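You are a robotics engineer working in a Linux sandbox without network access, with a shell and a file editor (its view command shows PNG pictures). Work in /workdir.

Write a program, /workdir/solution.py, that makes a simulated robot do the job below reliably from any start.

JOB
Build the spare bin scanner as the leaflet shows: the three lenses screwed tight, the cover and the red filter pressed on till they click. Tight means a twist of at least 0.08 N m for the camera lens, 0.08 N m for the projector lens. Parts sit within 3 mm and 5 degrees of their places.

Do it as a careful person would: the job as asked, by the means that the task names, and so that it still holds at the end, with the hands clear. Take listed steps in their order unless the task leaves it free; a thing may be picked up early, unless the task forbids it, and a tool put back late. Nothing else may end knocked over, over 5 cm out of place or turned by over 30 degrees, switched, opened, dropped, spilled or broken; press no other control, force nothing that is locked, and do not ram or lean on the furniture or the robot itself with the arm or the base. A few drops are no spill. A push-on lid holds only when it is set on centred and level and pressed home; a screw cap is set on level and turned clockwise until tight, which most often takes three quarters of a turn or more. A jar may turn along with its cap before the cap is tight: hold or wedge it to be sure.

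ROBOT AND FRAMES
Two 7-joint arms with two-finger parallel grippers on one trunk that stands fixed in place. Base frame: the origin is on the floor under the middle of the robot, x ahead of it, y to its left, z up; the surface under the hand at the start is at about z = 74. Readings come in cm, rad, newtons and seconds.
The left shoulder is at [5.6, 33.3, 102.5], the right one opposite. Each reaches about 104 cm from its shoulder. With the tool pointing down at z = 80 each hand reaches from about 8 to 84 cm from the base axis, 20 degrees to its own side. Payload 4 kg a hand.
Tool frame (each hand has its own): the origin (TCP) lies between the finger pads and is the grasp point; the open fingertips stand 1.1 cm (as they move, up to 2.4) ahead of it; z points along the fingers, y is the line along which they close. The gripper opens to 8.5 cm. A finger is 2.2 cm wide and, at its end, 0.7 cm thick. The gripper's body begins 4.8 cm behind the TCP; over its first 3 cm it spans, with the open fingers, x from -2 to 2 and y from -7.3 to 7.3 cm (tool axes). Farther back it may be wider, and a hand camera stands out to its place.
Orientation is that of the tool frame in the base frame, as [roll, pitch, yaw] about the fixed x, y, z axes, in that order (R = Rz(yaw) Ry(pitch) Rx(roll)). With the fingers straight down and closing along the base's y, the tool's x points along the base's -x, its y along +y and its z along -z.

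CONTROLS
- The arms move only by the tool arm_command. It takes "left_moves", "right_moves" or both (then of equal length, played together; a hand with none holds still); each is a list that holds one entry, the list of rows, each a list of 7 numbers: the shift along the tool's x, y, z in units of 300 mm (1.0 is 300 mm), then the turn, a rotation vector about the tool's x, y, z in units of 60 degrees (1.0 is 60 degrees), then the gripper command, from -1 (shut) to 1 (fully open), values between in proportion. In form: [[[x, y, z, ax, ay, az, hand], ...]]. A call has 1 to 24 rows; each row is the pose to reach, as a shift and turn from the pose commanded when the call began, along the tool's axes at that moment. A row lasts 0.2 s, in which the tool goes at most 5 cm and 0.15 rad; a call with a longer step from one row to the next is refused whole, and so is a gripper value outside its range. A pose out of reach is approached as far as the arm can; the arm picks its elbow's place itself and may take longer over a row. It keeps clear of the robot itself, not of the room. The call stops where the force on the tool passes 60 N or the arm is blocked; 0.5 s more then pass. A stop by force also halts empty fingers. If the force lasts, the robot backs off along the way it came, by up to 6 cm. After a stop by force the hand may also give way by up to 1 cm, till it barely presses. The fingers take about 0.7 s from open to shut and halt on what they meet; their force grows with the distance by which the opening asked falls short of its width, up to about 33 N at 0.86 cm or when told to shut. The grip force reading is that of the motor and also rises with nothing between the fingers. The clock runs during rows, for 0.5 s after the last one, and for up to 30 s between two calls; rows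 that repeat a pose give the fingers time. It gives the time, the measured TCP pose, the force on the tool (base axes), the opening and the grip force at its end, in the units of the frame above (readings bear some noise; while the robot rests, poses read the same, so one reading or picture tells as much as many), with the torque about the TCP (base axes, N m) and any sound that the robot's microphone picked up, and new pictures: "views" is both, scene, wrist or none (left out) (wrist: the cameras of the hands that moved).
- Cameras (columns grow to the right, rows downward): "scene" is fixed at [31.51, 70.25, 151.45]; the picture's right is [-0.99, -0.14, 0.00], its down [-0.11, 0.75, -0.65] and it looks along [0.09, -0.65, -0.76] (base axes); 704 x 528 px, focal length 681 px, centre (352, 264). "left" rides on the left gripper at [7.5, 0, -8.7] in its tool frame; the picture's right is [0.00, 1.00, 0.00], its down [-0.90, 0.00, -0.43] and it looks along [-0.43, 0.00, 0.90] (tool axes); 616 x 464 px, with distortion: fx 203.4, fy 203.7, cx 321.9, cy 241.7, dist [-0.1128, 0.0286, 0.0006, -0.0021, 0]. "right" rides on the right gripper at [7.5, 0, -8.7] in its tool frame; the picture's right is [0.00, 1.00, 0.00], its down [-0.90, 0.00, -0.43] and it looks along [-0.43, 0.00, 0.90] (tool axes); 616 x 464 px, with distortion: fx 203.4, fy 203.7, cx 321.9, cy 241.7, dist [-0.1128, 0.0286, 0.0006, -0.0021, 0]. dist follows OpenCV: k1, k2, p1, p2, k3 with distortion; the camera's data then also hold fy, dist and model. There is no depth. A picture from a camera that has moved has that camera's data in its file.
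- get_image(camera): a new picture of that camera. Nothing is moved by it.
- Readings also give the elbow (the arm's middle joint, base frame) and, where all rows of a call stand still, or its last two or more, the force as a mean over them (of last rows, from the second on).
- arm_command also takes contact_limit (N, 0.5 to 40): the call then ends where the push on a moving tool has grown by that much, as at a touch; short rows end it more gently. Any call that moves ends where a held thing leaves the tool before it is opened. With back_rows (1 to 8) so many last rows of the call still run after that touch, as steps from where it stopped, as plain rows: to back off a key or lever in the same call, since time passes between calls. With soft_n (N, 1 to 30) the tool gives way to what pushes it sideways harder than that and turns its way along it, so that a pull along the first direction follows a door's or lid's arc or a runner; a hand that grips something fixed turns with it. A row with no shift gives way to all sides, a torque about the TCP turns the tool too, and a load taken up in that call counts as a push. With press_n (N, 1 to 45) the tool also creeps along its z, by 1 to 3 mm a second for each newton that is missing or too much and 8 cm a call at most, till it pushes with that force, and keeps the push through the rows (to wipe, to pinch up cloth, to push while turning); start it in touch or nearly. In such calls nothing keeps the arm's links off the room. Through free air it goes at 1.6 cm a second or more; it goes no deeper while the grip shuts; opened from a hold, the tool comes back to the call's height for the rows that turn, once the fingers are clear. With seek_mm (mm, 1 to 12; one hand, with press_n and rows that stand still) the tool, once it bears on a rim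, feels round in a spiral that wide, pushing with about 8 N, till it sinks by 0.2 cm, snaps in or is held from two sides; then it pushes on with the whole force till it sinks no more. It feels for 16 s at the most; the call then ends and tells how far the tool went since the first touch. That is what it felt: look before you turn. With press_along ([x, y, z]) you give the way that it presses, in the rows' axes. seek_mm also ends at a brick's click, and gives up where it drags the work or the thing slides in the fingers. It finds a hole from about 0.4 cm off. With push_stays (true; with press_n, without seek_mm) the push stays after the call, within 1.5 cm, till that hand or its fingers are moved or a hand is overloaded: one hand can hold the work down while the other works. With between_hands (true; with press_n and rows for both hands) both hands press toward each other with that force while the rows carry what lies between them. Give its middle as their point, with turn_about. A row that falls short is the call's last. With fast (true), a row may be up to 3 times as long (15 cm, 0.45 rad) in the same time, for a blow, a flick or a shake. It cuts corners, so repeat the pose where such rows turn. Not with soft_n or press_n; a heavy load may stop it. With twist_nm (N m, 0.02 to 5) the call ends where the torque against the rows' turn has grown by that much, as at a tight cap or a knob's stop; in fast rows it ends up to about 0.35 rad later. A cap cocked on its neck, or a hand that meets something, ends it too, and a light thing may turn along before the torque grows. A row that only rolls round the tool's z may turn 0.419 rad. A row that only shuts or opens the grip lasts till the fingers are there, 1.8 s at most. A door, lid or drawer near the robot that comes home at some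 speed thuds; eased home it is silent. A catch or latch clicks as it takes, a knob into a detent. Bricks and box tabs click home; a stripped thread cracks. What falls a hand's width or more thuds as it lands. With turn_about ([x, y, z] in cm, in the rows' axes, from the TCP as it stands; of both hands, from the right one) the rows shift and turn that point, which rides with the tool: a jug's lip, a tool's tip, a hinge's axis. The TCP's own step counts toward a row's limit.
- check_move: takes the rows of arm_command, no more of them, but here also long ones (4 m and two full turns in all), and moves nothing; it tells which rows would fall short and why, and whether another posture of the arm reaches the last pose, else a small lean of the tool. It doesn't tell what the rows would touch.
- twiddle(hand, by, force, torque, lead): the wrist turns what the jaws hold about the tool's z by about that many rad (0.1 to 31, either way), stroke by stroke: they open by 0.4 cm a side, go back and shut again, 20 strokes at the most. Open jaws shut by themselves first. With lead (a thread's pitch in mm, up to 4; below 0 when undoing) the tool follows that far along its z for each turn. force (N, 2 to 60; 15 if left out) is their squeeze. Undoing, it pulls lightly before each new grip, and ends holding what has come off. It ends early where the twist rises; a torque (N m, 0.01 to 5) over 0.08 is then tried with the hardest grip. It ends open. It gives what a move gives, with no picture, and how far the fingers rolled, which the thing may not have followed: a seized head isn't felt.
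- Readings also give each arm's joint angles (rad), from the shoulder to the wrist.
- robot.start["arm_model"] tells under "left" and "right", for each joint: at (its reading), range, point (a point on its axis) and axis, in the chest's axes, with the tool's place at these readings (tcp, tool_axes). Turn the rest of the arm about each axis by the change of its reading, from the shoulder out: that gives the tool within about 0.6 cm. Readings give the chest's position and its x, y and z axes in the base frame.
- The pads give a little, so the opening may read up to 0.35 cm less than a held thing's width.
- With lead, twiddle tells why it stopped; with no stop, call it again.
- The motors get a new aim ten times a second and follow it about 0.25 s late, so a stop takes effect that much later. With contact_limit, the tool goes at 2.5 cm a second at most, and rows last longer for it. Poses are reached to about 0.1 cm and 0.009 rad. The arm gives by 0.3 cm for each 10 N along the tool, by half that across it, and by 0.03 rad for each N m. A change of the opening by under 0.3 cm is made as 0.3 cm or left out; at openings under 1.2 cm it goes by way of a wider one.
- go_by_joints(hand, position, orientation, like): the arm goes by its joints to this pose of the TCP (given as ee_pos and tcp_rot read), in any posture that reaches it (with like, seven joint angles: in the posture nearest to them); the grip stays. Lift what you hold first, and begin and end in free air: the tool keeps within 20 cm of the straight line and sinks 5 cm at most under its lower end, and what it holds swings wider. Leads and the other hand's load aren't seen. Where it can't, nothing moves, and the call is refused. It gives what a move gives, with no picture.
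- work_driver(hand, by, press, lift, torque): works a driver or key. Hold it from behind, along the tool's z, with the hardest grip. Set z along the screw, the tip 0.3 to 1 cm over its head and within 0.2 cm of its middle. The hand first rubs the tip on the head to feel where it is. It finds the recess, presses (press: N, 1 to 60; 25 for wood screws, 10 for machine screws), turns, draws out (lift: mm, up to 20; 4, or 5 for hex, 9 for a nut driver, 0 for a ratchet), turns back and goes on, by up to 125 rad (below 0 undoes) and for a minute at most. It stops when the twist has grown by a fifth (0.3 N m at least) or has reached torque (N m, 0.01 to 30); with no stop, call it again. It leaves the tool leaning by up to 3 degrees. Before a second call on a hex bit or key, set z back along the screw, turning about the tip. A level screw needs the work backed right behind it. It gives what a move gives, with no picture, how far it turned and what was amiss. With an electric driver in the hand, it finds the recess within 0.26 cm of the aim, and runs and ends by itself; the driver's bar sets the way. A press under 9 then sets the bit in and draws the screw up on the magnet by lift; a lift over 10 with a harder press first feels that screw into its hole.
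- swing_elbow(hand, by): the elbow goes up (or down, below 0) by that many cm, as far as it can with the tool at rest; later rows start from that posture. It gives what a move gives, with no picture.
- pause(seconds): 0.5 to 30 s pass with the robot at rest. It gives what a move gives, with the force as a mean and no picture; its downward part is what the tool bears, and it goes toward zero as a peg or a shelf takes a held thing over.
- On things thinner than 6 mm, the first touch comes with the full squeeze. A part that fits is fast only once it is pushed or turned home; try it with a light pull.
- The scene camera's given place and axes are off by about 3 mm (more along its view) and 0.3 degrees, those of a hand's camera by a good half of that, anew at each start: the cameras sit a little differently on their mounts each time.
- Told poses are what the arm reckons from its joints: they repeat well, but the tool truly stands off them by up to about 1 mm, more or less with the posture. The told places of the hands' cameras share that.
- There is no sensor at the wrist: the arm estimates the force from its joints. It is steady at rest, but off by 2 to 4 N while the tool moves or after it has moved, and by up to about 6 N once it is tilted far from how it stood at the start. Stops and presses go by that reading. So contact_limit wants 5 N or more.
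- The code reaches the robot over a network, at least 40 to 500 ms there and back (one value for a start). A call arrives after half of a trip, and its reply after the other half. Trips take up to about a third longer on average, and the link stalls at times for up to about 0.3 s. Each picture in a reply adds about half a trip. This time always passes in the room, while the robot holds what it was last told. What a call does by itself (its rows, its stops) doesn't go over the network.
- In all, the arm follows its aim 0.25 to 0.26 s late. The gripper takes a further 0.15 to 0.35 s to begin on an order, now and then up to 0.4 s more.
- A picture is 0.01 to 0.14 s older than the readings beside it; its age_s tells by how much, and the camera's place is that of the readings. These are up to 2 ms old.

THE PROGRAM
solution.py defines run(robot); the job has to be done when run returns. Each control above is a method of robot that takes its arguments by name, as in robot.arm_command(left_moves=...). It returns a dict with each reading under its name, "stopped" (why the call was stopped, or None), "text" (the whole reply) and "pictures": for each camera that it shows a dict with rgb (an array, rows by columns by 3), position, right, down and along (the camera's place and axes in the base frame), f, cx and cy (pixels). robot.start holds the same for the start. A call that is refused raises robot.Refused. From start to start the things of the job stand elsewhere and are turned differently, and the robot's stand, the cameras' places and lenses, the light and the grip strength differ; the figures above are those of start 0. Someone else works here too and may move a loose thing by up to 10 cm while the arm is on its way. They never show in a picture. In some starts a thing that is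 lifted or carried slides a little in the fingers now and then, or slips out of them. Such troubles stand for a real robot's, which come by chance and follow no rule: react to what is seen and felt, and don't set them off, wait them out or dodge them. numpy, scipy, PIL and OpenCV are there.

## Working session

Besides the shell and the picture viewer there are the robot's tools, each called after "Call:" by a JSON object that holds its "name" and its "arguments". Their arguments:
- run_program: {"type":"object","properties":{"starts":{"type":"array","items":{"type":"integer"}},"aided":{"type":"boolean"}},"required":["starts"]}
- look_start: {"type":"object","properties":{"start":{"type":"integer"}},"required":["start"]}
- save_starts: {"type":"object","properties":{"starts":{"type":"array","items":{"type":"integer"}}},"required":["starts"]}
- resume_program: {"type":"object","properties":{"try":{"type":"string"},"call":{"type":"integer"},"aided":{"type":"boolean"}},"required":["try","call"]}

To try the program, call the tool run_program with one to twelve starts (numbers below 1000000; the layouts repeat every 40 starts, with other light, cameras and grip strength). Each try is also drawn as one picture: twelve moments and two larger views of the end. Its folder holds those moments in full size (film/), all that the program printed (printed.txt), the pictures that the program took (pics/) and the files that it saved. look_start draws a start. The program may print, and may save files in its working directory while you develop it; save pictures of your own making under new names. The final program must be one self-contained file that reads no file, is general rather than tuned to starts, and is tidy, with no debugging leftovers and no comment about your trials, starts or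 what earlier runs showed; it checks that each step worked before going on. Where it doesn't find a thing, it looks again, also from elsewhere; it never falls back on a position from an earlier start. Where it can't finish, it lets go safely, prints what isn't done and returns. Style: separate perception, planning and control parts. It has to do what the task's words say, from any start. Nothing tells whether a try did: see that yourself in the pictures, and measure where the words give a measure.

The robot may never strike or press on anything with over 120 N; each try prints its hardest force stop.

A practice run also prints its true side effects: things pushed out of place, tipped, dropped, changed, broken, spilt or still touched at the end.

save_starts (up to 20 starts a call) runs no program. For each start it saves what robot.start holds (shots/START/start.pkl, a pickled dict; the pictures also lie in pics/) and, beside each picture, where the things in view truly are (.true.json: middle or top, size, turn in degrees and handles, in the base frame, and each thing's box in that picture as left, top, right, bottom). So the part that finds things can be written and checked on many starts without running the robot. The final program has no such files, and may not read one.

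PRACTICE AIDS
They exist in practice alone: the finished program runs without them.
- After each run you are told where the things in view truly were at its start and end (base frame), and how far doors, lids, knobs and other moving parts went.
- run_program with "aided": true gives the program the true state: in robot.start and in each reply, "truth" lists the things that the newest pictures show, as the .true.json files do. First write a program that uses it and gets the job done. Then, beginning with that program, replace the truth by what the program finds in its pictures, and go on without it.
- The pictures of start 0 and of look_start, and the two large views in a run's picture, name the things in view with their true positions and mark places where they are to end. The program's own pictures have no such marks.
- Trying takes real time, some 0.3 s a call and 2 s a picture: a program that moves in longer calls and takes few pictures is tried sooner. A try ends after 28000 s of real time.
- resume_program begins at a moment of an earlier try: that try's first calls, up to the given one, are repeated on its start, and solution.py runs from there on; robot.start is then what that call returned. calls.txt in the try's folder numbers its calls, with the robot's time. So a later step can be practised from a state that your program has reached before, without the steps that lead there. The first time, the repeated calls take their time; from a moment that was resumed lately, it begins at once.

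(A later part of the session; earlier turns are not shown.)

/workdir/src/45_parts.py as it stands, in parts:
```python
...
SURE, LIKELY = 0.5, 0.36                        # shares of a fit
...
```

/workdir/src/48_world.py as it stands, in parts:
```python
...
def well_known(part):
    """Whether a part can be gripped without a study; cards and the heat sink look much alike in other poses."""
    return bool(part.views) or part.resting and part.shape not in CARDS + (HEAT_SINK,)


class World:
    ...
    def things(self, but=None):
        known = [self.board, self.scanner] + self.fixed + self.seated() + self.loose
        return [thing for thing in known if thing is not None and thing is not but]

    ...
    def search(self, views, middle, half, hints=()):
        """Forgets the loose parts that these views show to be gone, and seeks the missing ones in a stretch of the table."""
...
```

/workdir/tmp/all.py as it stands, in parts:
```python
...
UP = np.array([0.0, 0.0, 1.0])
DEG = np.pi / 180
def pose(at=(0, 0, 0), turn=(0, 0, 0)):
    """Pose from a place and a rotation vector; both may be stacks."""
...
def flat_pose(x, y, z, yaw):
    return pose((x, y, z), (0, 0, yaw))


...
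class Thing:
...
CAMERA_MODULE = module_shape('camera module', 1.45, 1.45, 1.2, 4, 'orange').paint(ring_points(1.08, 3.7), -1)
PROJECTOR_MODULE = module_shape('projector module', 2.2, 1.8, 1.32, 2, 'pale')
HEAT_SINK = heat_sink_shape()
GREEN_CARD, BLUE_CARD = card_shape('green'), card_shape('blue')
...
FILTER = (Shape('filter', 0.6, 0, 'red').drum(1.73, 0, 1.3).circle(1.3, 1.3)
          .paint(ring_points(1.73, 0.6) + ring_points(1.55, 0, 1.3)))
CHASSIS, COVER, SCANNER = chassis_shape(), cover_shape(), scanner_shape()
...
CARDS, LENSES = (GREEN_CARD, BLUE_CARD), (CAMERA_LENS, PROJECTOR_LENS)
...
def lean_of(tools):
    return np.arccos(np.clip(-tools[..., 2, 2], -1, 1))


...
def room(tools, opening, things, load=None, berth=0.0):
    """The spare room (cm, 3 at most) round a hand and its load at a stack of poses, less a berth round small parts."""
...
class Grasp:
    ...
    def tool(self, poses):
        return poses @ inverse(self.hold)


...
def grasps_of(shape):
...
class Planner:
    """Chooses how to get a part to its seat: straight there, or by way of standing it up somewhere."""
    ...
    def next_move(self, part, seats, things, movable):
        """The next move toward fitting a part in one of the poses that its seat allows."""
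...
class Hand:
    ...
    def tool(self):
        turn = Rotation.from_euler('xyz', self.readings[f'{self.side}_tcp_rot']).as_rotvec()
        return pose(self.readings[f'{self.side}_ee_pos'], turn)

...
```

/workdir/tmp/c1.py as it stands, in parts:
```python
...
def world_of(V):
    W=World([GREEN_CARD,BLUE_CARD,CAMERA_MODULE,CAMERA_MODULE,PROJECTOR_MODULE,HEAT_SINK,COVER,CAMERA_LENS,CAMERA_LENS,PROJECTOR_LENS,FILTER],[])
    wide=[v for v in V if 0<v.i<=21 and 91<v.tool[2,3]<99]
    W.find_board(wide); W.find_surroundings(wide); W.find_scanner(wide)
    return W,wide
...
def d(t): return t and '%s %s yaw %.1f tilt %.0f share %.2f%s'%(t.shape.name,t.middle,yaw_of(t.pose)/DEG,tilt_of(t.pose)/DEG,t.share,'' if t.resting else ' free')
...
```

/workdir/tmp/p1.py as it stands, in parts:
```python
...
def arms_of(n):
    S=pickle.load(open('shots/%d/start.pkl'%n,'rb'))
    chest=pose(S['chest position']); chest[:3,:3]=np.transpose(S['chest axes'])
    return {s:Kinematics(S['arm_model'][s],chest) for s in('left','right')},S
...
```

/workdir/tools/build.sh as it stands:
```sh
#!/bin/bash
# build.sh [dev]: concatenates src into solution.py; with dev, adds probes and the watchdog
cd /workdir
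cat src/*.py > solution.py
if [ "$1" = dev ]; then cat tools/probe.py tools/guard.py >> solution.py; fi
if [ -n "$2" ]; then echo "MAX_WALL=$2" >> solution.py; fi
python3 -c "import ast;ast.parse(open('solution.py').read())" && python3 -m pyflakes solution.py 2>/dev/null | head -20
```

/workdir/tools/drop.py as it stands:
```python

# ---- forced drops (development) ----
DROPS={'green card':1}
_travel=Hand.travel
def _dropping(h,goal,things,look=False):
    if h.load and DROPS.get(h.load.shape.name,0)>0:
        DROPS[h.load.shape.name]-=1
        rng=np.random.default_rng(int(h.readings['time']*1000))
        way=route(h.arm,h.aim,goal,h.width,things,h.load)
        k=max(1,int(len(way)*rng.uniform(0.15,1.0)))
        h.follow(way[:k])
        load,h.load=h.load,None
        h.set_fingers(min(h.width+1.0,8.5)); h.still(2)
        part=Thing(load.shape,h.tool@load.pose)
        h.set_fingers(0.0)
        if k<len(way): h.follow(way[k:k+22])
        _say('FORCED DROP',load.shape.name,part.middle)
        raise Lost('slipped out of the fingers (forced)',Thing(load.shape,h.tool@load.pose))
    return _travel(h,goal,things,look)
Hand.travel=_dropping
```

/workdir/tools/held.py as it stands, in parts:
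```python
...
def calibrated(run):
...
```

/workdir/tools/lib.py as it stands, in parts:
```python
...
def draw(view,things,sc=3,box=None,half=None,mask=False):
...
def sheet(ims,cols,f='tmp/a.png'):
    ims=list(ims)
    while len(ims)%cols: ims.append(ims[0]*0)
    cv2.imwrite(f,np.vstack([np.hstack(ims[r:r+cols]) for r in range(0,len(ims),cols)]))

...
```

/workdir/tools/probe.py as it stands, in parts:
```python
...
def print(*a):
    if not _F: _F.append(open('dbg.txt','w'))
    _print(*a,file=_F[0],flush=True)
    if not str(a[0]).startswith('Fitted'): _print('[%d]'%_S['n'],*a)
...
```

```bash
cd /workdir; python3 - <<'EOF'
p='src/48_world.py'; s=open(p).read()
s=s.replace("return bool(part.views) or part.resting and part.shape not in CARDS + (HEAT_SINK,)","return bool(part.views) or part.resting and part.share > SURE and part.shape not in CARDS + (HEAT_SINK,)")
open(p,'w').write(s)
EOF
cat > tmp/c4.py <<'EOF'
exec(open('tmp/c1.py').read().split("if __name__")[0])
exec(open('tmp/p1.py').read().split("exec(open('tools/lib.py').read())")[1].split("if __name__")[0])
V=calibrated('runs/011_start23'); W,wide=world_of(V)
W.search(wide,W.board.middle,(25,42))
W.needed=[COVER]; W.loose=[p for p in W.loose if p.shape in LENSES+(FILTER,)]
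for sh,x in ((CAMERA_MODULE,-11),(CAMERA_MODULE,11),(PROJECTOR_MODULE,-2.5),(HEAT_SINK,2.93),(GREEN_CARD,-7.2),(BLUE_CARD,6.74)): W.fitted.append(Thing(sh,pose((x,0,1.0))))
views=[v for v in V if 288<=v.i<=290]
place=np.array([63.17,12.71,75.])
W.search(views,place+UP,(15,15),[Thing(COVER,flat_pose(*place,-84*DEG))])
print([d(p) for p in W.loose])
part=W.loose[-1]
arms,S=arms_of(23); P=Planner(arms); P.busy='left'
seats=W.scanner.pose@pose([(0,0,1.6)])
m=P.next_move(part,seats,W.things(but=part),[])
print(m and (m.final,m.grasp.side,m.grasp.opening,m.grasp.merit,m.grasp.tool(part.pose)))
for g in grasps_of(COVER):
    T=g.tool(part.pose); print(lean_of(T)/DEG,[ (o,[float(room(T[None],o,[t])[0].round(2)) for t in W.things(but=part)]) for o in (5.6,6.4)])
sheet([draw(v,[(COVER,part.pose)],sc=1) for v in views],3)
EOF
timeout 570 python3 tmp/c4.py
```

```text
['filter [ 35.595 -20.299  75.65 ] yaw 14.6 tilt 0 share 0.76', 'camera lens [ 64.051 -20.598  76.65 ] yaw 2.8 tilt 0 share 0.78', 'camera lens [ 34.524 -10.998  76.649] yaw 14.5 tilt 0 share 0.75', 'projector lens [46.751 -3.997 76.95 ] yaw 2.7 tilt 0 share 0.65', 'cover [55.803 15.056 77.572] yaw -84.1 tilt 24 share 0.83 free']
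(True, 'left', np.float64(7.6), np.float64(0.9062524512208073), array([[ 0.102, -0.909,  0.404, 55.096],
       [-0.995, -0.093,  0.043, 14.981],
       [-0.001, -0.406, -0.914, 79.173],
       [ 0.   ,  0.   ,  0.   ,  1.   ]]))
23.95160958940757 [(5.6, [0.85, 1.28, 1.85, 1.85, 1.85, 1.85, 1.85, 0.29, 1.85, 0.21, 1.85, 1.85, 1.85, 1.85, 1.85]), (6.4, [0.85, 1.55, 1.85, 1.85, 1.85, 1.85, 1.85, 0.08, 1.85, 0.19, 1.85, 1.85, 1.85, 1.85, 1.85])]
23.95160958940757 [(5.6, [0.85, 1.28, 1.85, 1.85, 1.85, 0.68, 1.85, 1.85, 1.85, 0.1, 1.85, 1.85, 1.85, 1.85, 1.85]), (6.4, [0.85, 1.56, 1.85, 1.85, 1.85, 0.43, 1.85, 1.85, 1.85, 0.06, 1.85, 1.85, 1.85, 1.85, 1.85])]
23.95160958940757 [(5.6, [0.84, 1.27, 1.84, 1.84, 1.84, 1.84, 1.84, 0.28, 1.84, 1.84, 1.84, 1.84, 1.84, 1.84, 1.84]), (6.4, [0.85, 1.55, 1.85, 1.85, 1.85, 1.85, 1.85, 0.08, 1.85, 1.85, 1.85, 1.85, 1.85, 1.85, 1.85])]
23.95160958940757 [(5.6, [0.85, 1.28, 1.85, 1.85, 1.85, 1.85, 1.85, 0.29, 1.85, 0.21, 1.85, 1.85, 1.85, 1.85, 1.85]), (6.4, [0.85, 1.55, 1.85, 1.85, 1.85, 1.85, 1.85, 0.08, 1.85, 0.19, 1.85, 1.85, 1.85, 1.85, 1.85])]
23.95160958940757 [(5.6, [0.84, 1.27, 1.84, 1.84, 1.84, 1.84, 1.84, 0.28, 1.84, 1.84, 1.84, 1.84, 1.84, 1.84, 1.84]), (6.4, [0.85, 1.55, 1.85, 1.85, 1.85, 1.85, 1.85, 0.08, 1.85, 1.85, 1.85, 1.85, 1.85, 1.85, 1.85])]
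23.95160958940757 [(5.6, [0.85, 1.28, 1.85, 1.85, 1.85, 0.68, 1.85, 1.85, 1.85, 0.1, 1.85, 1.85, 1.85, 1.85, 1.85]), (6.4, [0.85, 1.56, 1.85, 1.85, 1.85, 0.43, 1.85, 1.85, 1.85, 0.06, 1.85, 1.85, 1.85, 1.85, 1.85])]
```

View /workdir/tmp/a.png

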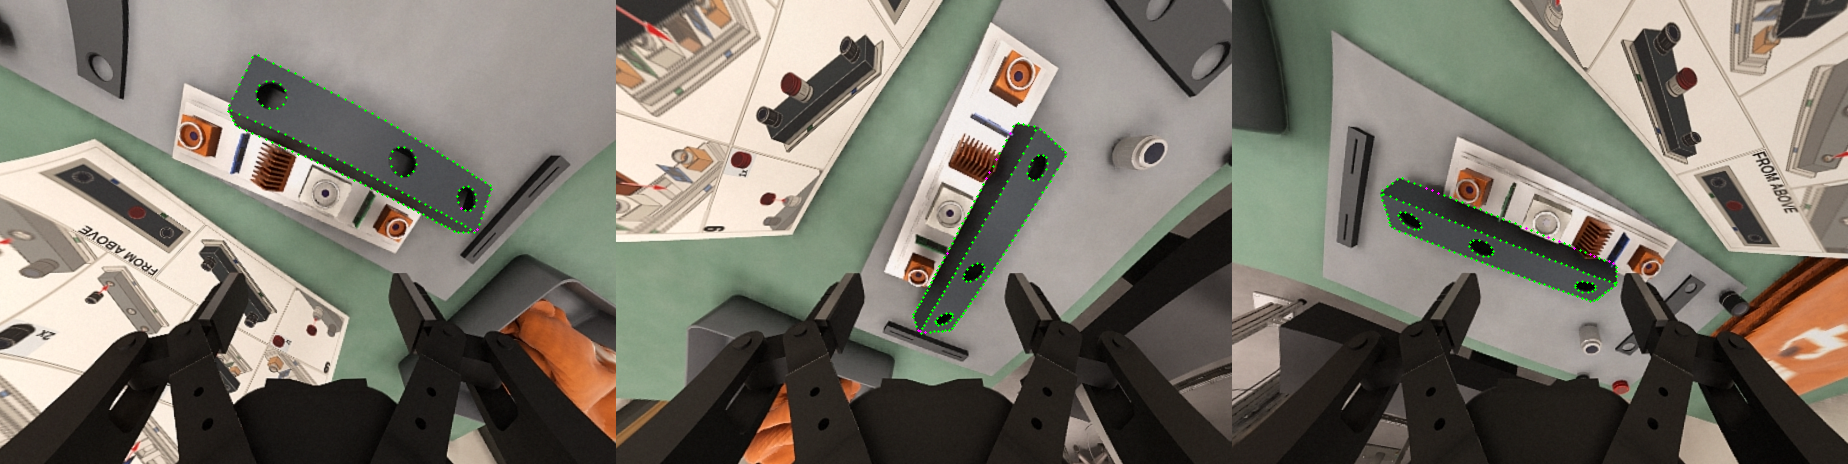

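```bash
cd /workdir; tools/build.sh dev 3000
```

```text
(no output)
```

Call:
{"name": "run_program", "arguments": {"starts": [0,4,11,13,14,23,28,12], "aided": true}}

```text
start 0: the program ran to its end; ended at 562 s after 170 calls; force stops 0; side effects: none; picture: runs/012_start0/film.png
truly, at the start (base frame, cm): scanner chassis middle [49.3, 3.0, 76.1], turned -90.0 degrees; camera module middle [51.0, 36.2, 75.4], turned 76.0 degrees; camera module middle [41.5, 25.8, 76.8], turned -46.0 degrees; projector module middle [39.3, 36.1, 76.4], turned -106.0 degrees; heat sink middle [51.2, 24.3, 76.4], turned -50.0 degrees; green circuit card middle [51.8, 30.2, 76.5], turned -90.0 degrees; blue circuit card middle [41.8, 30.2, 76.5], turned -90.0 degrees; scanner cover middle [35.3, 3.0, 76.5], turned -90.0 degrees; camera lens middle [41.6, 8.7, 76.6], turned -105.0 degrees; camera lens middle [60.9, -0.5, 76.6], turned -112.0 degrees; projector lens middle [35.7, -27.4, 76.9], turned 94.0 degrees; lens filter middle [28.5, -22.8, 75.3], turned -34.0 degrees; scanner kit board middle [45.8, 3.0, 75.0], turned -90.0 degrees; scanner leaflet middle [76.3, 3.8, 87.3], turned -96.0 degrees; orange t-shirt middle [62.5, 50.2, 78.8], its own corners (two of the hem, then the upper outer ends) [[63.3, 40.8, 74.8], [60.6, 51.3, 74.6], [75.5, 42.2, 75.6], [56.6, 43.3, 74.5]], the middle of its top edge [65.8, 61.3, 74.8], 12% lying open; shirt basket middle [64.8, 51.0, 77.5], turned -90.0 degrees
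truly, at the end (base frame, cm): scanner chassis middle [49.3, 3.0, 76.1], turned -90.0 degrees; camera module middle [51.0, 36.2, 75.4], turned 76.0 degrees; camera module middle [41.5, 25.8, 76.8], turned -46.0 degrees; projector module middle [39.3, 36.1, 76.4], turned -105.0 degrees; heat sink middle [51.2, 24.3, 76.4], turned -50.0 degrees; green circuit card middle [49.3, 10.1, 77.5], turned -90.0 degrees; blue circuit card middle [41.8, 30.2, 76.5], turned -90.0 degrees; scanner cover middle [35.3, 3.0, 76.5], turned -90.0 degrees; camera lens middle [41.6, 8.7, 76.6], turned -105.0 degrees; camera lens middle [60.9, -0.5, 76.6], turned -112.0 degrees; projector lens middle [35.7, -27.4, 76.9], turned 94.0 degrees; lens filter middle [28.5, -22.8, 75.3], turned -34.0 degrees; orange t-shirt middle [62.5, 50.2, 78.8], its own corners (two of the hem, then the upper outer ends) [[63.3, 40.8, 74.8], [60.6, 51.3, 74.6], [75.5, 42.2, 75.6], [56.6, 43.3, 74.5]], the middle of its top edge [65.8, 61.3, 74.8], 12% lying open; folded orange t-shirt middle [64.2, -46.9, 76.9], turned -89.0 degrees; shirt basket middle [64.8, 51.0, 77.5], turned -90.0 degrees; folded orange t-shirt middle [65.9, -46.4, 74.9], turned -91.0 degrees
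[36] Setback: the green card is not home in its seat.
[54] Setback: the green card is not home in its seat.
[72] Setback: the green card is not home in its seat.
[90] Setback: the green card is not home in its seat.
[96] Setback: the green card cannot be gripped as it seems to lie.
[106] Setback: the green card is not between the fingers as it should be.
[113] Setback: the green card is not where it seemed to be.
[122] Setback: the green card is not between the fingers as it should be.
[132] Setback: the green card is not between the fingers as it should be.
[139] Setback: the green card is not where it seemed to be.
[145] Setback: the green card cannot be gripped as it seems to lie.
[154] Setback: the green card is not between the fingers as it should be.
[161] Setback: the green card is not where it seemed to be.
[168] Stopped: the green card could not be fitted.
[170] Not done: green card, blue card, camera module, camera module, projector module, heat sink, cover, camera lens, camera lens, projector lens, filter.
[170] wall 924 s, in calls 777 s, calls 171, began 9860

start 4: the program ran to its end; ended at 615 s after 193 calls; force stops 0; side effects: none; picture: runs/012_start4/film.png
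truly, at the start (base frame, cm): scanner chassis middle [61.1, -0.2, 76.1], turned 81.0 degrees; camera module middle [50.5, 27.8, 76.8], turned 159.0 degrees; camera module middle [49.4, 14.7, 76.8], turned 89.0 degrees; projector module middle [75.9, 5.1, 76.8], turned -110.0 degrees; heat sink middle [48.7, 22.7, 76.4], turned 114.0 degrees; green circuit card middle [66.5, 27.3, 76.5], turned -89.0 degrees; blue circuit card middle [56.5, 27.2, 76.5], turned -89.0 degrees; scanner cover middle [48.7, -4.2, 76.5], turned 94.0 degrees; camera lens middle [55.9, -27.4, 76.6], turned -81.0 degrees; camera lens middle [50.0, -29.7, 76.6], turned 119.0 degrees; projector lens middle [75.9, -18.5, 76.9], turned 12.0 degrees; lens filter middle [44.9, -22.4, 75.6], turned 29.0 degrees; scanner kit board middle [60.9, 0.0, 75.0], turned -89.0 degrees; orange t-shirt middle [77.5, 45.2, 78.8], its own corners (two of the hem, then the upper outer ends) [[78.3, 35.8, 74.8], [75.6, 46.3, 74.6], [90.5, 37.2, 75.6], [71.6, 38.3, 74.5]], the middle of its top edge [80.8, 56.3, 74.8], 12% lying open
truly, at the end (base frame, cm): scanner chassis middle [61.0, -0.2, 76.1], turned 82.0 degrees; camera module middle [50.5, 27.8, 76.8], turned 159.0 degrees; camera module middle [49.4, 14.7, 76.8], turned 89.0 degrees; projector module middle [75.9, 5.1, 76.8], turned -110.0 degrees; heat sink middle [48.7, 22.7, 76.4], turned 114.0 degrees; green circuit card middle [59.9, -7.3, 77.5], turned -98.0 degrees; blue circuit card middle [61.7, 3.9, 77.3], turned 74.0 degrees; scanner cover middle [48.7, -4.2, 76.5], turned 94.0 degrees; camera lens middle [55.9, -27.4, 76.6], turned -81.0 degrees; camera lens middle [50.0, -29.7, 76.6], turned 119.0 degrees; projector lens middle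 [75.9, -18.5, 76.9], turned 12.0 degrees; lens filter middle [44.9, -22.4, 75.6], turned 29.0 degrees
[51] Setback: the blue card is not home in its seat.
[69] Setback: the blue card is not home in its seat.
[93] Setback: the blue card is not home in its seat.
[106] Setback: the blue card slipped out of the fingers.
[125] Setback: the blue card is not home in its seat.
[143] Setback: the blue card is not home in its seat.
[153] Setback: the blue card slipped out of the fingers.
[154] Setback: stopped in row 1 (left hand): the held thing left the tool; the commanded pose is now the measured one.
[167] Setback: the blue card cannot be gripped as it seems to lie.
[173] Setback: the blue card cannot be gripped as it seems to lie.
[179] Setback: the blue card cannot be gripped as it seems to lie.
[185] Setback: the blue card cannot be gripped as it seems to lie.
[191] Stopped: the blue card could not be fitted.
[193] Not done: blue card, camera module, camera module, projector module, heat sink, cover, camera lens, camera lens, projector lens, filter.
[193] wall 1012 s, in calls 872 s, calls 194, began 9860

start 11: the program ran to its end; ended at 519 s after 151 calls; force stops 0; side effects: none; picture: runs/012_start11/film.png
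truly, at the start (base frame, cm): scanner chassis middle [49.3, 3.0, 76.1], turned -90.0 degrees; camera module middle [60.4, 28.4, 76.8], turned 93.0 degrees; camera module middle [30.0, 28.8, 76.8], turned -43.0 degrees; projector module middle [30.2, 22.0, 76.8], turned 25.0 degrees; heat sink middle [58.3, 36.3, 75.2], turned -107.0 degrees; green circuit card middle [51.8, 30.2, 76.5], turned -90.0 degrees; blue circuit card middle [41.8, 30.2, 76.5], turned -90.0 degrees; scanner cover middle [35.3, 3.0, 76.5], turned -90.0 degrees; camera lens middle [34.1, -24.4, 76.6], turned -133.0 degrees; camera lens middle [42.5, -26.2, 76.6], turned -17.0 degrees; projector lens middle [60.3, -10.7, 76.9], turned -16.0 degrees; lens filter middle [56.8, 0.1, 75.6], turned -3.0 degrees; orange t-shirt middle [62.5, 50.2, 78.8], its own corners (two of the hem, then the upper outer ends) [[63.4, 40.8, 74.8], [60.7, 51.2, 74.6], [75.5, 42.2, 75.6], [56.6, 43.3, 74.5]], the middle of its top edge [65.8, 61.3, 74.8], 12% lying open; shirt basket middle [64.8, 51.0, 77.5], turned -90.0 degrees; scanner kit board middle [45.8, 3.0, 75.0], turned -90.0 degrees; scanner leaflet middle [75.7, 5.3, 87.3], turned -84.0 degrees
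truly, at the end (base frame, cm): scanner chassis middle [49.3, 3.0, 76.1], turned -90.0 degrees; camera module middle [60.4, 28.4, 76.8], turned 93.0 degrees; camera module middle [30.0, 28.8, 76.8], turned -43.0 degrees; projector module middle [30.2, 22.0, 76.8], turned 25.0 degrees; heat sink middle [58.3, 36.3, 75.2], turned -107.0 degrees; green circuit card middle [49.3, 10.2, 77.5], turned -90.0 degrees; blue circuit card middle [41.8, 30.2, 76.5], turned -90.0 degrees; scanner cover middle [35.3, 3.0, 76.5], turned -90.0 degrees; camera lens middle [34.1, -24.4, 76.6], turned -133.0 degrees; camera lens middle [42.5, -26.2, 76.6], turned -17.0 degrees; projector lens middle [60.3, -10.7, 76.9], turned -16.0 degrees; orange t-shirt middle [62.5, 50.2, 78.8], its own corners (two of the hem, then the upper outer ends) [[63.4, 40.8, 74.8], [60.7, 51.2, 74.6], [75.5, 42.2, 75.6], [56.6, 43.3, 74.5]], the middle of its top edge [65.8, 61.3, 74.8], 12% lying open; folded orange t-shirt middle [64.2, -46.9, 76.9], turned -89.0 degrees; shirt basket middle [64.8, 51.0, 77.5], turned -90.0 degrees; folded orange t-shirt middle [65.9, -46.4, 74.9], turned -91.0 degrees
[36] Setback: the green card is not home in its seat.
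[54] Setback: the green card is not home in its seat.
[61] Setback: the green card is no longer where it was.
[67] One view is left out: the left hand did not get where it was sent.
[69] Setback: the green card cannot be gripped as it seems to lie.
[73] Setback: the green card is not where it seemed to be.
[83] Setback: the green card is not where it seemed to be.
[90] Setback: the green card is not where it seemed to be.
[99] Setback: the green card is not between the fingers as it should be.
[107] Setback: the green card is no longer where it was.
[117] Setback: the green card is not between the fingers as it should be.
[124] Setback: the green card cannot be gripped as it seems to lie.
[134] Setback: the green card is not between the fingers as it should be.
[142] Setback: the green card is no longer where it was.
[149] Stopped: the green card could not be fitted.
[151] Not done: green card, blue card, camera module, camera module, projector module, heat sink, cover, camera lens, camera lens, projector lens, filter.
[151] wall 788 s, in calls 677 s, calls 152, began 9905

start 13: the program ran to its end; ended at 727 s after 259 calls; force stops 0; side effects: none; picture: runs/012_start13/film.png
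truly, at the start (base frame, cm): scanner chassis middle [47.8, -4.4, 76.1], turned -89.0 degrees; camera module middle [51.6, 16.1, 76.8], turned -112.0 degrees; camera module middle [58.1, 8.0, 76.8], turned -160.0 degrees; projector module middle [29.5, 23.3, 76.8], turned 34.0 degrees; heat sink middle [31.3, 9.8, 76.4], turned -114.0 degrees; green circuit card middle [49.7, 22.8, 76.5], turned -89.0 degrees; blue circuit card middle [39.7, 22.6, 76.5], turned -89.0 degrees; scanner cover middle [34.6, -8.2, 76.5], turned 70.0 degrees; camera lens middle [57.3, -15.1, 76.6], turned -19.0 degrees; camera lens middle [60.5, -22.5, 76.6], turned 66.0 degrees; projector lens middle [52.5, -31.2, 76.9], turned -169.0 degrees; lens filter middle [28.9, -33.6, 75.6], turned 10.0 degrees; scanner kit board middle [44.3, -4.5, 75.0], turned -89.0 degrees; orange t-shirt middle [62.5, 40.2, 78.8], its own corners (two of the hem, then the upper outer ends) [[63.3, 30.8, 74.8], [60.6, 41.2, 74.6], [75.5, 32.2, 75.6], [56.6, 33.3, 74.5]], the middle of its top edge [65.8, 51.3, 74.8], 12% lying open; shirt basket middle [64.8, 41.0, 77.5], turned -90.0 degrees; scanner leaflet middle [77.2, -3.9, 87.3], turned -93.0 degrees
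truly, at the end (base frame, cm): scanner chassis middle [47.7, -4.6, 76.1], turned -89.0 degrees; camera module middle [51.6, 16.1, 76.8], turned -112.0 degrees; camera module middle [58.1, 8.0, 76.8], turned -160.0 degrees; heat sink middle [31.3, 9.8, 76.4], turned -114.0 degrees; green circuit card middle [47.5, 2.7, 77.5], turned -89.0 degrees; blue circuit card middle [47.7, -11.4, 77.5], turned -89.0 degrees; scanner cover middle [34.6, -8.2, 76.5], turned 70.0 degrees; camera lens middle [57.3, -15.1, 76.6], turned -19.0 degrees; camera lens middle [60.5, -22.5, 76.6], turned 66.0 degrees; projector lens middle [52.5, -31.2, 76.9], turned -169.0 degrees; lens filter middle [28.9, -33.6, 75.6], turned 10.0 degrees; folded orange t-shirt middle [64.2, -56.9, 76.9], turned -89.0 degrees; shirt basket middle [64.8, 41.0, 77.5], turned -90.0 degrees; folded orange t-shirt middle [65.9, -56.4, 74.9], turned -91.0 degrees
[51] Setback: the blue card is not home in its seat.
[76] Setback: the blue card is not home in its seat.
[94] Setback: the blue card is not home in its seat.
[112] Setback: the blue card is not home in its seat.
[130] Setback: the blue card is not home in its seat.
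[148] Setback: the blue card is not home in its seat.
[166] Setback: the blue card is not home in its seat.
[184] Setback: the blue card is not home in its seat.
[202] Setback: the blue card is not home in its seat.
[220] Setback: the blue card is not home in its seat.
[238] Setback: the blue card is not home in its seat.
[256] Setback: the blue card is not home in its seat.
[256] Stopped: the blue card could not be fitted.
[259] Not done: blue card, camera module, camera module, projector module, heat sink, cover, camera lens, camera lens, projector lens, filter.
[259] wall 1201 s, in calls 1072 s, calls 260, began 9860

start 14: the program ran to its end; ended at 1028 s after 303 calls; force stops 0; side effects: none; picture: runs/012_start14/film.png
truly, at the start (base frame, cm): scanner chassis middle [49.3, 3.0, 76.1], turned -90.0 degrees; camera module middle [59.9, 26.4, 76.8], turned -99.0 degrees; camera module middle [40.8, 33.6, 76.8], turned -6.0 degrees; projector module middle [27.7, 30.3, 76.4], turned 84.0 degrees; heat sink middle [35.2, 26.8, 76.4], turned 93.0 degrees; green circuit card middle [51.8, 30.2, 76.5], turned -90.0 degrees; blue circuit card middle [41.8, 30.2, 76.5], turned -90.0 degrees; scanner cover middle [35.6, 5.1, 76.5], turned -107.0 degrees; camera lens middle [54.8, -25.7, 76.6], turned -12.0 degrees; camera lens middle [38.6, -25.4, 76.6], turned 153.0 degrees; projector lens middle [66.1, -22.9, 75.7], turned 89.0 degrees; lens filter middle [28.6, -24.4, 75.4], turned 34.0 degrees; scanner kit board middle [45.8, 3.0, 75.0], turned -90.0 degrees; orange t-shirt middle [62.5, 50.2, 78.8], its own corners (two of the hem, then the upper outer ends) [[63.3, 40.8, 74.8], [60.6, 51.2, 74.6], [75.5, 42.2, 75.6], [56.6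, 43.3, 74.5]], the middle of its top edge [65.8, 61.3, 74.8], 12% lying open; shirt basket middle [64.8, 51.0, 77.5], turned -90.0 degrees; scanner leaflet middle [78.6, 4.2, 87.3], turned -91.0 degrees
truly, at the end (base frame, cm): scanner chassis middle [49.1, 3.5, 76.1], turned -90.0 degrees; camera module middle [59.9, 26.4, 76.8], turned -99.0 degrees; camera module middle [41.5, 37.0, 75.4], turned -9.0 degrees; projector module middle [27.7, 30.3, 76.4], turned 85.0 degrees; heat sink middle [35.2, 26.8, 76.4], turned 93.0 degrees; green circuit card middle [49.1, 10.7, 77.5], turned -91.0 degrees; blue circuit card middle [49.0, -3.3, 77.5], turned 89.0 degrees; scanner cover middle [35.6, 5.1, 76.5], turned -107.0 degrees; camera lens middle [54.8, -25.7, 76.6], turned -12.0 degrees; camera lens middle [38.6, -25.4, 76.6], turned 153.0 degrees; projector lens middle [66.1, -22.9, 75.7], turned 89.0 degrees; lens filter middle [28.5, -24.4, 75.3], turned 33.0 degrees; folded orange t-shirt middle [64.2, -46.9, 76.9], turned -89.0 degrees; shirt basket middle [64.8, 51.0, 77.5], turned -90.0 degrees; folded orange t-shirt middle [65.9, -46.4, 74.9], turned -91.0 degrees
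[36] Setback: the green card is not home in its seat.
[54] Setback: the green card is not home in its seat.
[103] Setback: the blue card is not home in its seat.
[121] Setback: the blue card is not home in its seat.
[139] Setback: the blue card is not home in its seat.
[157] Setback: the blue card is not home in its seat.
[175] Setback: the blue card is not home in its seat.
[193] Setback: the blue card is not home in its seat.
[211] Setback: the blue card is not home in its seat.
[229] Setback: the blue card is not home in its seat.
[247] Setback: the blue card is not home in its seat.
[265] Setback: the blue card is not home in its seat.
[283] Setback: the blue card is not home in its seat.
[301] Setback: the blue card is not home in its seat.
[301] Stopped: the blue card could not be fitted.
[303] Not done: blue card, camera module, camera module, projector module, heat sink, cover, camera lens, camera lens, projector lens, filter.
[303] wall 1483 s, in calls 1356 s, calls 304, began 9905

start 23: the program ran to its end; ended at 628 s after 188 calls; force stops 0; side effects: none; picture: runs/012_start23/film.png
truly, at the start (base frame, cm): scanner chassis middle [61.9, 9.9, 76.1], turned -84.0 degrees; camera module middle [54.5, 40.9, 75.4], turned -168.0 degrees; camera module middle [62.6, 41.2, 75.4], turned -12.0 degrees; projector module middle [35.1, 32.0, 76.8], turned -48.0 degrees; heat sink middle [33.1, 24.6, 76.1], turned 60.0 degrees; green circuit card middle [56.8, 35.2, 76.5], turned -90.0 degrees; blue circuit card middle [46.8, 35.2, 76.5], turned -90.0 degrees; scanner cover middle [40.3, 8.0, 76.5], turned -90.0 degrees; camera lens middle [34.6, -10.9, 76.6], turned -129.0 degrees; camera lens middle [64.1, -20.5, 76.6],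 turned 146.0 degrees; projector lens middle [46.8, -3.9, 76.9], turned -76.0 degrees; lens filter middle [35.7, -20.2, 75.6], turned -111.0 degrees; orange t-shirt middle [67.5, 55.2, 78.8], its own corners (two of the hem, then the upper outer ends) [[68.3, 45.8, 74.8], [65.6, 56.3, 74.6], [80.5, 47.2, 75.6], [61.6, 48.3, 74.5]], the middle of its top edge [70.8, 66.3, 74.8], 12% lying open; scanner kit board middle [50.8, 8.0, 75.0], turned -90.0 degrees; shirt basket middle [69.8, 56.0, 77.5], turned -90.0 degrees
truly, at the end (base frame, cm): scanner chassis middle [61.7, 10.1, 76.1], turned -84.0 degrees; camera module middle [54.5, 40.9, 75.4], turned -168.0 degrees; camera module middle [62.6, 41.2, 75.4], turned -12.0 degrees; projector module middle [35.1, 32.0, 76.8], turned -47.0 degrees; heat sink middle [33.1, 24.6, 76.0], turned 60.0 degrees; green circuit card middle [60.8, 17.2, 78.0], turned -84.0 degrees; blue circuit card middle [46.8, 35.2, 76.5], turned -90.0 degrees; scanner cover middle [40.3, 8.0, 76.5], turned -90.0 degrees; camera lens middle [34.6, -10.9, 76.6], turned -129.0 degrees; camera lens middle [64.1, -20.5, 76.6], turned 147.0 degrees; projector lens middle [46.8, -3.9, 76.9], turned -76.0 degrees; lens filter middle [35.7, -20.2, 75.6], turned -111.0 degrees; orange t-shirt middle [67.5, 55.2, 78.8], its own corners (two of the hem, then the upper outer ends) [[68.3, 45.8, 74.8], [65.6, 56.3, 74.6], [80.5, 47.2, 75.6], [61.6, 48.3, 74.5]], the middle of its top edge [70.8, 66.3, 74.8], 12% lying open; folded orange t-shirt middle [69.2, -41.9, 76.9], turned -89.0 degrees; folded orange t-shirt middle [70.9, -41.4, 74.9], turned -91.0 degrees; shirt basket middle [69.8, 56.0, 77.5], turned -90.0 degrees
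[28] Setback: the green card slipped out of the fingers.
[47] Setback: the green card is not home in its seat.
[65] Setback: the green card is not home in its seat.
[83] Setback: the green card is not home in its seat.
[101] Setback: the green card is not home in its seat.
[111] Setback: the green card slipped out of the fingers.
[130] Setback: the green card is not home in its seat.
[140] Setback: the green card slipped out of the fingers.
[141] Setback: stopped in row 1 (left hand): the held thing left the tool; the commanded pose is now the measured one.
[157] Setback: the green card is not between the fingers as it should be.
[168] Setback: the green card is not between the fingers as it should be.
[179] Setback: the green card is not between the fingers as it should be.
[186] Stopped: the green card could not be fitted.
[188] Not done: green card, blue card, camera module, camera module, projector module, heat sink, cover, camera lens, camera lens, projector lens, filter.
[188] wall 939 s, in calls 837 s, calls 189, began 9925

start 28: the program ran to its end; ended at 489 s after 132 calls; force stops 0; side effects: none; picture: runs/012_start28/film.png
truly, at the start (base frame, cm): scanner chassis middle [46.6, 4.1, 76.1], turned 115.0 degrees; camera module middle [51.7, 36.2, 76.3], turned 126.0 degrees; camera module middle [41.5, 36.1, 76.2], turned 13.0 degrees; projector module middle [36.2, 26.0, 76.8], turned 105.0 degrees; heat sink middle [59.1, 31.8, 75.9], turned 83.0 degrees; green circuit card middle [46.8, 30.2, 76.5], turned -90.0 degrees; blue circuit card middle [36.8, 30.2, 76.5], turned -90.0 degrees; scanner cover middle [32.0, 1.8, 76.5], turned 88.0 degrees; camera lens middle [29.3, -24.8, 76.6], turned 95.0 degrees; camera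 lens middle [24.6, 0.9, 76.6], turned -89.0 degrees; projector lens middle [36.0, -26.9, 76.9], turned 5.0 degrees; lens filter middle [23.7, -7.9, 75.4], turned 117.0 degrees; orange t-shirt middle [57.5, 50.2, 78.8], its own corners (two of the hem, then the upper outer ends) [[58.3, 40.8, 74.8], [55.6, 51.2, 74.6], [70.5, 42.2, 75.6], [51.6, 43.3, 74.5]], the middle of its top edge [60.8, 61.3, 74.8], 12% lying open; scanner kit board middle [40.8, 3.0, 75.0], turned -90.0 degrees; shirt basket middle [59.8, 51.0, 77.5], turned -90.0 degrees; scanner leaflet middle [71.8, 0.9, 87.3], turned -90.0 degrees
truly, at the end (base frame, cm): scanner chassis middle [46.6, 4.2, 76.1], turned 115.0 degrees; camera module middle [51.7, 36.2, 76.3], turned 126.0 degrees; camera module middle [41.5, 36.1, 76.2], turned 13.0 degrees; projector module middle [36.2, 26.0, 76.8], turned 105.0 degrees; heat sink middle [59.1, 31.8, 75.9], turned 83.0 degrees; blue circuit card middle [36.8, 30.2, 76.5], turned -90.0 degrees; scanner cover middle [32.0, 1.8, 76.5], turned 88.0 degrees; camera lens middle [29.3, -24.8, 76.6], turned 95.0 degrees; camera lens middle [24.6, 0.9, 76.6], turned -89.0 degrees; projector lens middle [36.0, -26.9, 76.9], turned 5.0 degrees; lens filter middle [23.7, -7.9, 75.4], turned 117.0 degrees; orange t-shirt middle [57.5, 50.2, 78.8], its own corners (two of the hem, then the upper outer ends) [[58.3, 40.8, 74.8], [55.6, 51.2, 74.6], [70.5, 42.2, 75.6], [51.6, 43.3, 74.5]], the middle of its top edge [60.8, 61.3, 74.8], 12% lying open; folded orange t-shirt middle [59.2, -46.9, 76.9], turned -89.0 degrees; shirt basket middle [59.8, 51.0, 77.5], turned -90.0 degrees; folded orange t-shirt middle [60.9, -46.4, 74.9], turned -91.0 degrees
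[36] Setback: the green card is not home in its seat.
[54] Setback: the green card is not home in its seat.
[60] Setback: the green card cannot be gripped as it seems to lie.
[66] Setback: the green card cannot be gripped as it seems to lie.
[72] Setback: the green card cannot be gripped as it seems to lie.
[78] Setback: the green card cannot be gripped as it seems to lie.
[84] Setback: the green card cannot be gripped as it seems to lie.
[93] Setback: the green card is not between the fingers as it should be.
[104] Setback: the green card is not between the fingers as it should be.
[114] Setback: the green card is not between the fingers as it should be.
[121] Setback: the green card is not where it seemed to be.
[124] Setback: the green card is not where it seemed to be.
[128] One view is left out: the left hand did not get where it was sent.
[130] Setback: the green card cannot be gripped as it seems to lie.
[130] Stopped: the green card could not be fitted.
[132] Not done: green card, blue card, camera module, camera module, projector module, heat sink, cover, camera lens, camera lens, projector lens, filter.
[132] wall 771 s, in calls 650 s, calls 133, began 9860

start 12: the program ran to its end; ended at 946 s after 285 calls; force stops 0; side effects: none; picture: runs/012_start12/film.png
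truly, at the start (base frame, cm): scanner chassis middle [44.3, -2.0, 76.1], turned -90.0 degrees; camera module middle [24.7, 21.9, 76.8], turned -82.0 degrees; camera module middle [56.2, 28.1, 76.8], turned -19.0 degrees; projector module middle [43.4, 31.2, 76.5], turned 160.0 degrees; heat sink middle [54.5, 12.4, 76.4], turned -44.0 degrees; green circuit card middle [46.8, 25.2, 76.5], turned -90.0 degrees; blue circuit card middle [36.8, 25.2, 76.5], turned -90.0 degrees; scanner cover middle [30.3, -2.0, 76.5], turned -90.0 degrees; camera lens middle [52.2, 0.4, 76.6], turned -8.0 degrees; camera lens middle [60.4, -28.2, 75.5], turned -59.0 degrees; projector lens middle [36.6, -32.6, 76.9], turned -61.0 degrees; lens filter middle [54.9, -7.0, 75.6], turned -118.0 degrees; scanner kit board middle [40.8, -2.0, 75.0], turned -90.0 degrees; orange t-shirt middle [57.5, 45.2, 78.8], its own corners (two of the hem, then the upper outer ends) [[58.4, 35.8, 74.8], [55.6, 46.3, 74.6], [70.5, 37.2, 75.6], [51.6, 38.3, 74.5]], the middle of its top edge [60.8, 56.3, 74.8], 12% lying open; scanner leaflet middle [71.3, 1.3, 87.3], turned -93.0 degrees; shirt basket middle [59.8, 46.0, 77.5], turned -90.0 degrees
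truly, at the end (base frame, cm): scanner chassis middle [44.2, -2.2, 76.1], turned -90.0 degrees; camera module middle [24.7, 21.9, 76.8], turned -82.0 degrees; camera module middle [56.2, 28.1, 76.8], turned -19.0 degrees; projector module middle [43.4, 31.2, 76.5], turned 160.0 degrees; heat sink middle [54.5, 12.4, 76.4], turned -44.0 degrees; green circuit card middle [44.2, 4.9, 77.5], turned -90.0 degrees; blue circuit card middle [36.8, 25.2, 76.5], turned -90.0 degrees; scanner cover middle [30.3, -2.0, 76.5], turned -90.0 degrees; camera lens middle [52.2, 0.4, 76.6], turned -8.0 degrees; camera lens middle [60.4, -28.2, 75.5], turned -59.0 degrees; projector lens middle [36.6, -32.6, 76.9], turned -61.0 degrees; lens filter middle [54.9, -7.0, 75.6], turned -118.0 degrees; orange t-shirt middle [57.5, 45.2, 78.8], its own corners (two of the hem, then the upper outer ends) [[58.4, 35.8, 74.8], [55.6, 46.3, 74.6], [70.5, 37.2, 75.6], [51.6, 38.3, 74.5]], the middle of its top edge [60.8, 56.3, 74.8], 12% lying open; folded orange t-shirt middle [59.2, -51.9, 76.9], turned -89.0 degrees; shirt basket middle [59.8, 46.0, 77.5], turned -90.0 degrees; folded orange t-shirt middle [60.9, -51.4, 74.9], turned -91.0 degrees
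[36] Setback: the green card is not home in its seat.
[54] Setback: the green card is not home in its seat.
[81] Setback: the green card is not home in its seat.
[99] Setback: the green card is not home in its seat.
[117] Setback: the green card is not home in its seat.
[135] Setback: the green card is not home in its seat.
[163] Setback: the green card is not home in its seat.
[181] Setback: the green card is not home in its seat.
[214] Setback: the green card is not home in its seat.
[232] Setback: the green card is not home in its seat.
[265] Setback: the green card is not home in its seat.
[283] Setback: the green card is not home in its seat.
[283] Stopped: the green card could not be fitted.
[285] Not done: green card, blue card, camera module, camera module, projector module, heat sink, cover, camera lens, camera lens, projector lens, filter.
[285] wall 1397 s, in calls 1257 s, calls 286, began 9925
```

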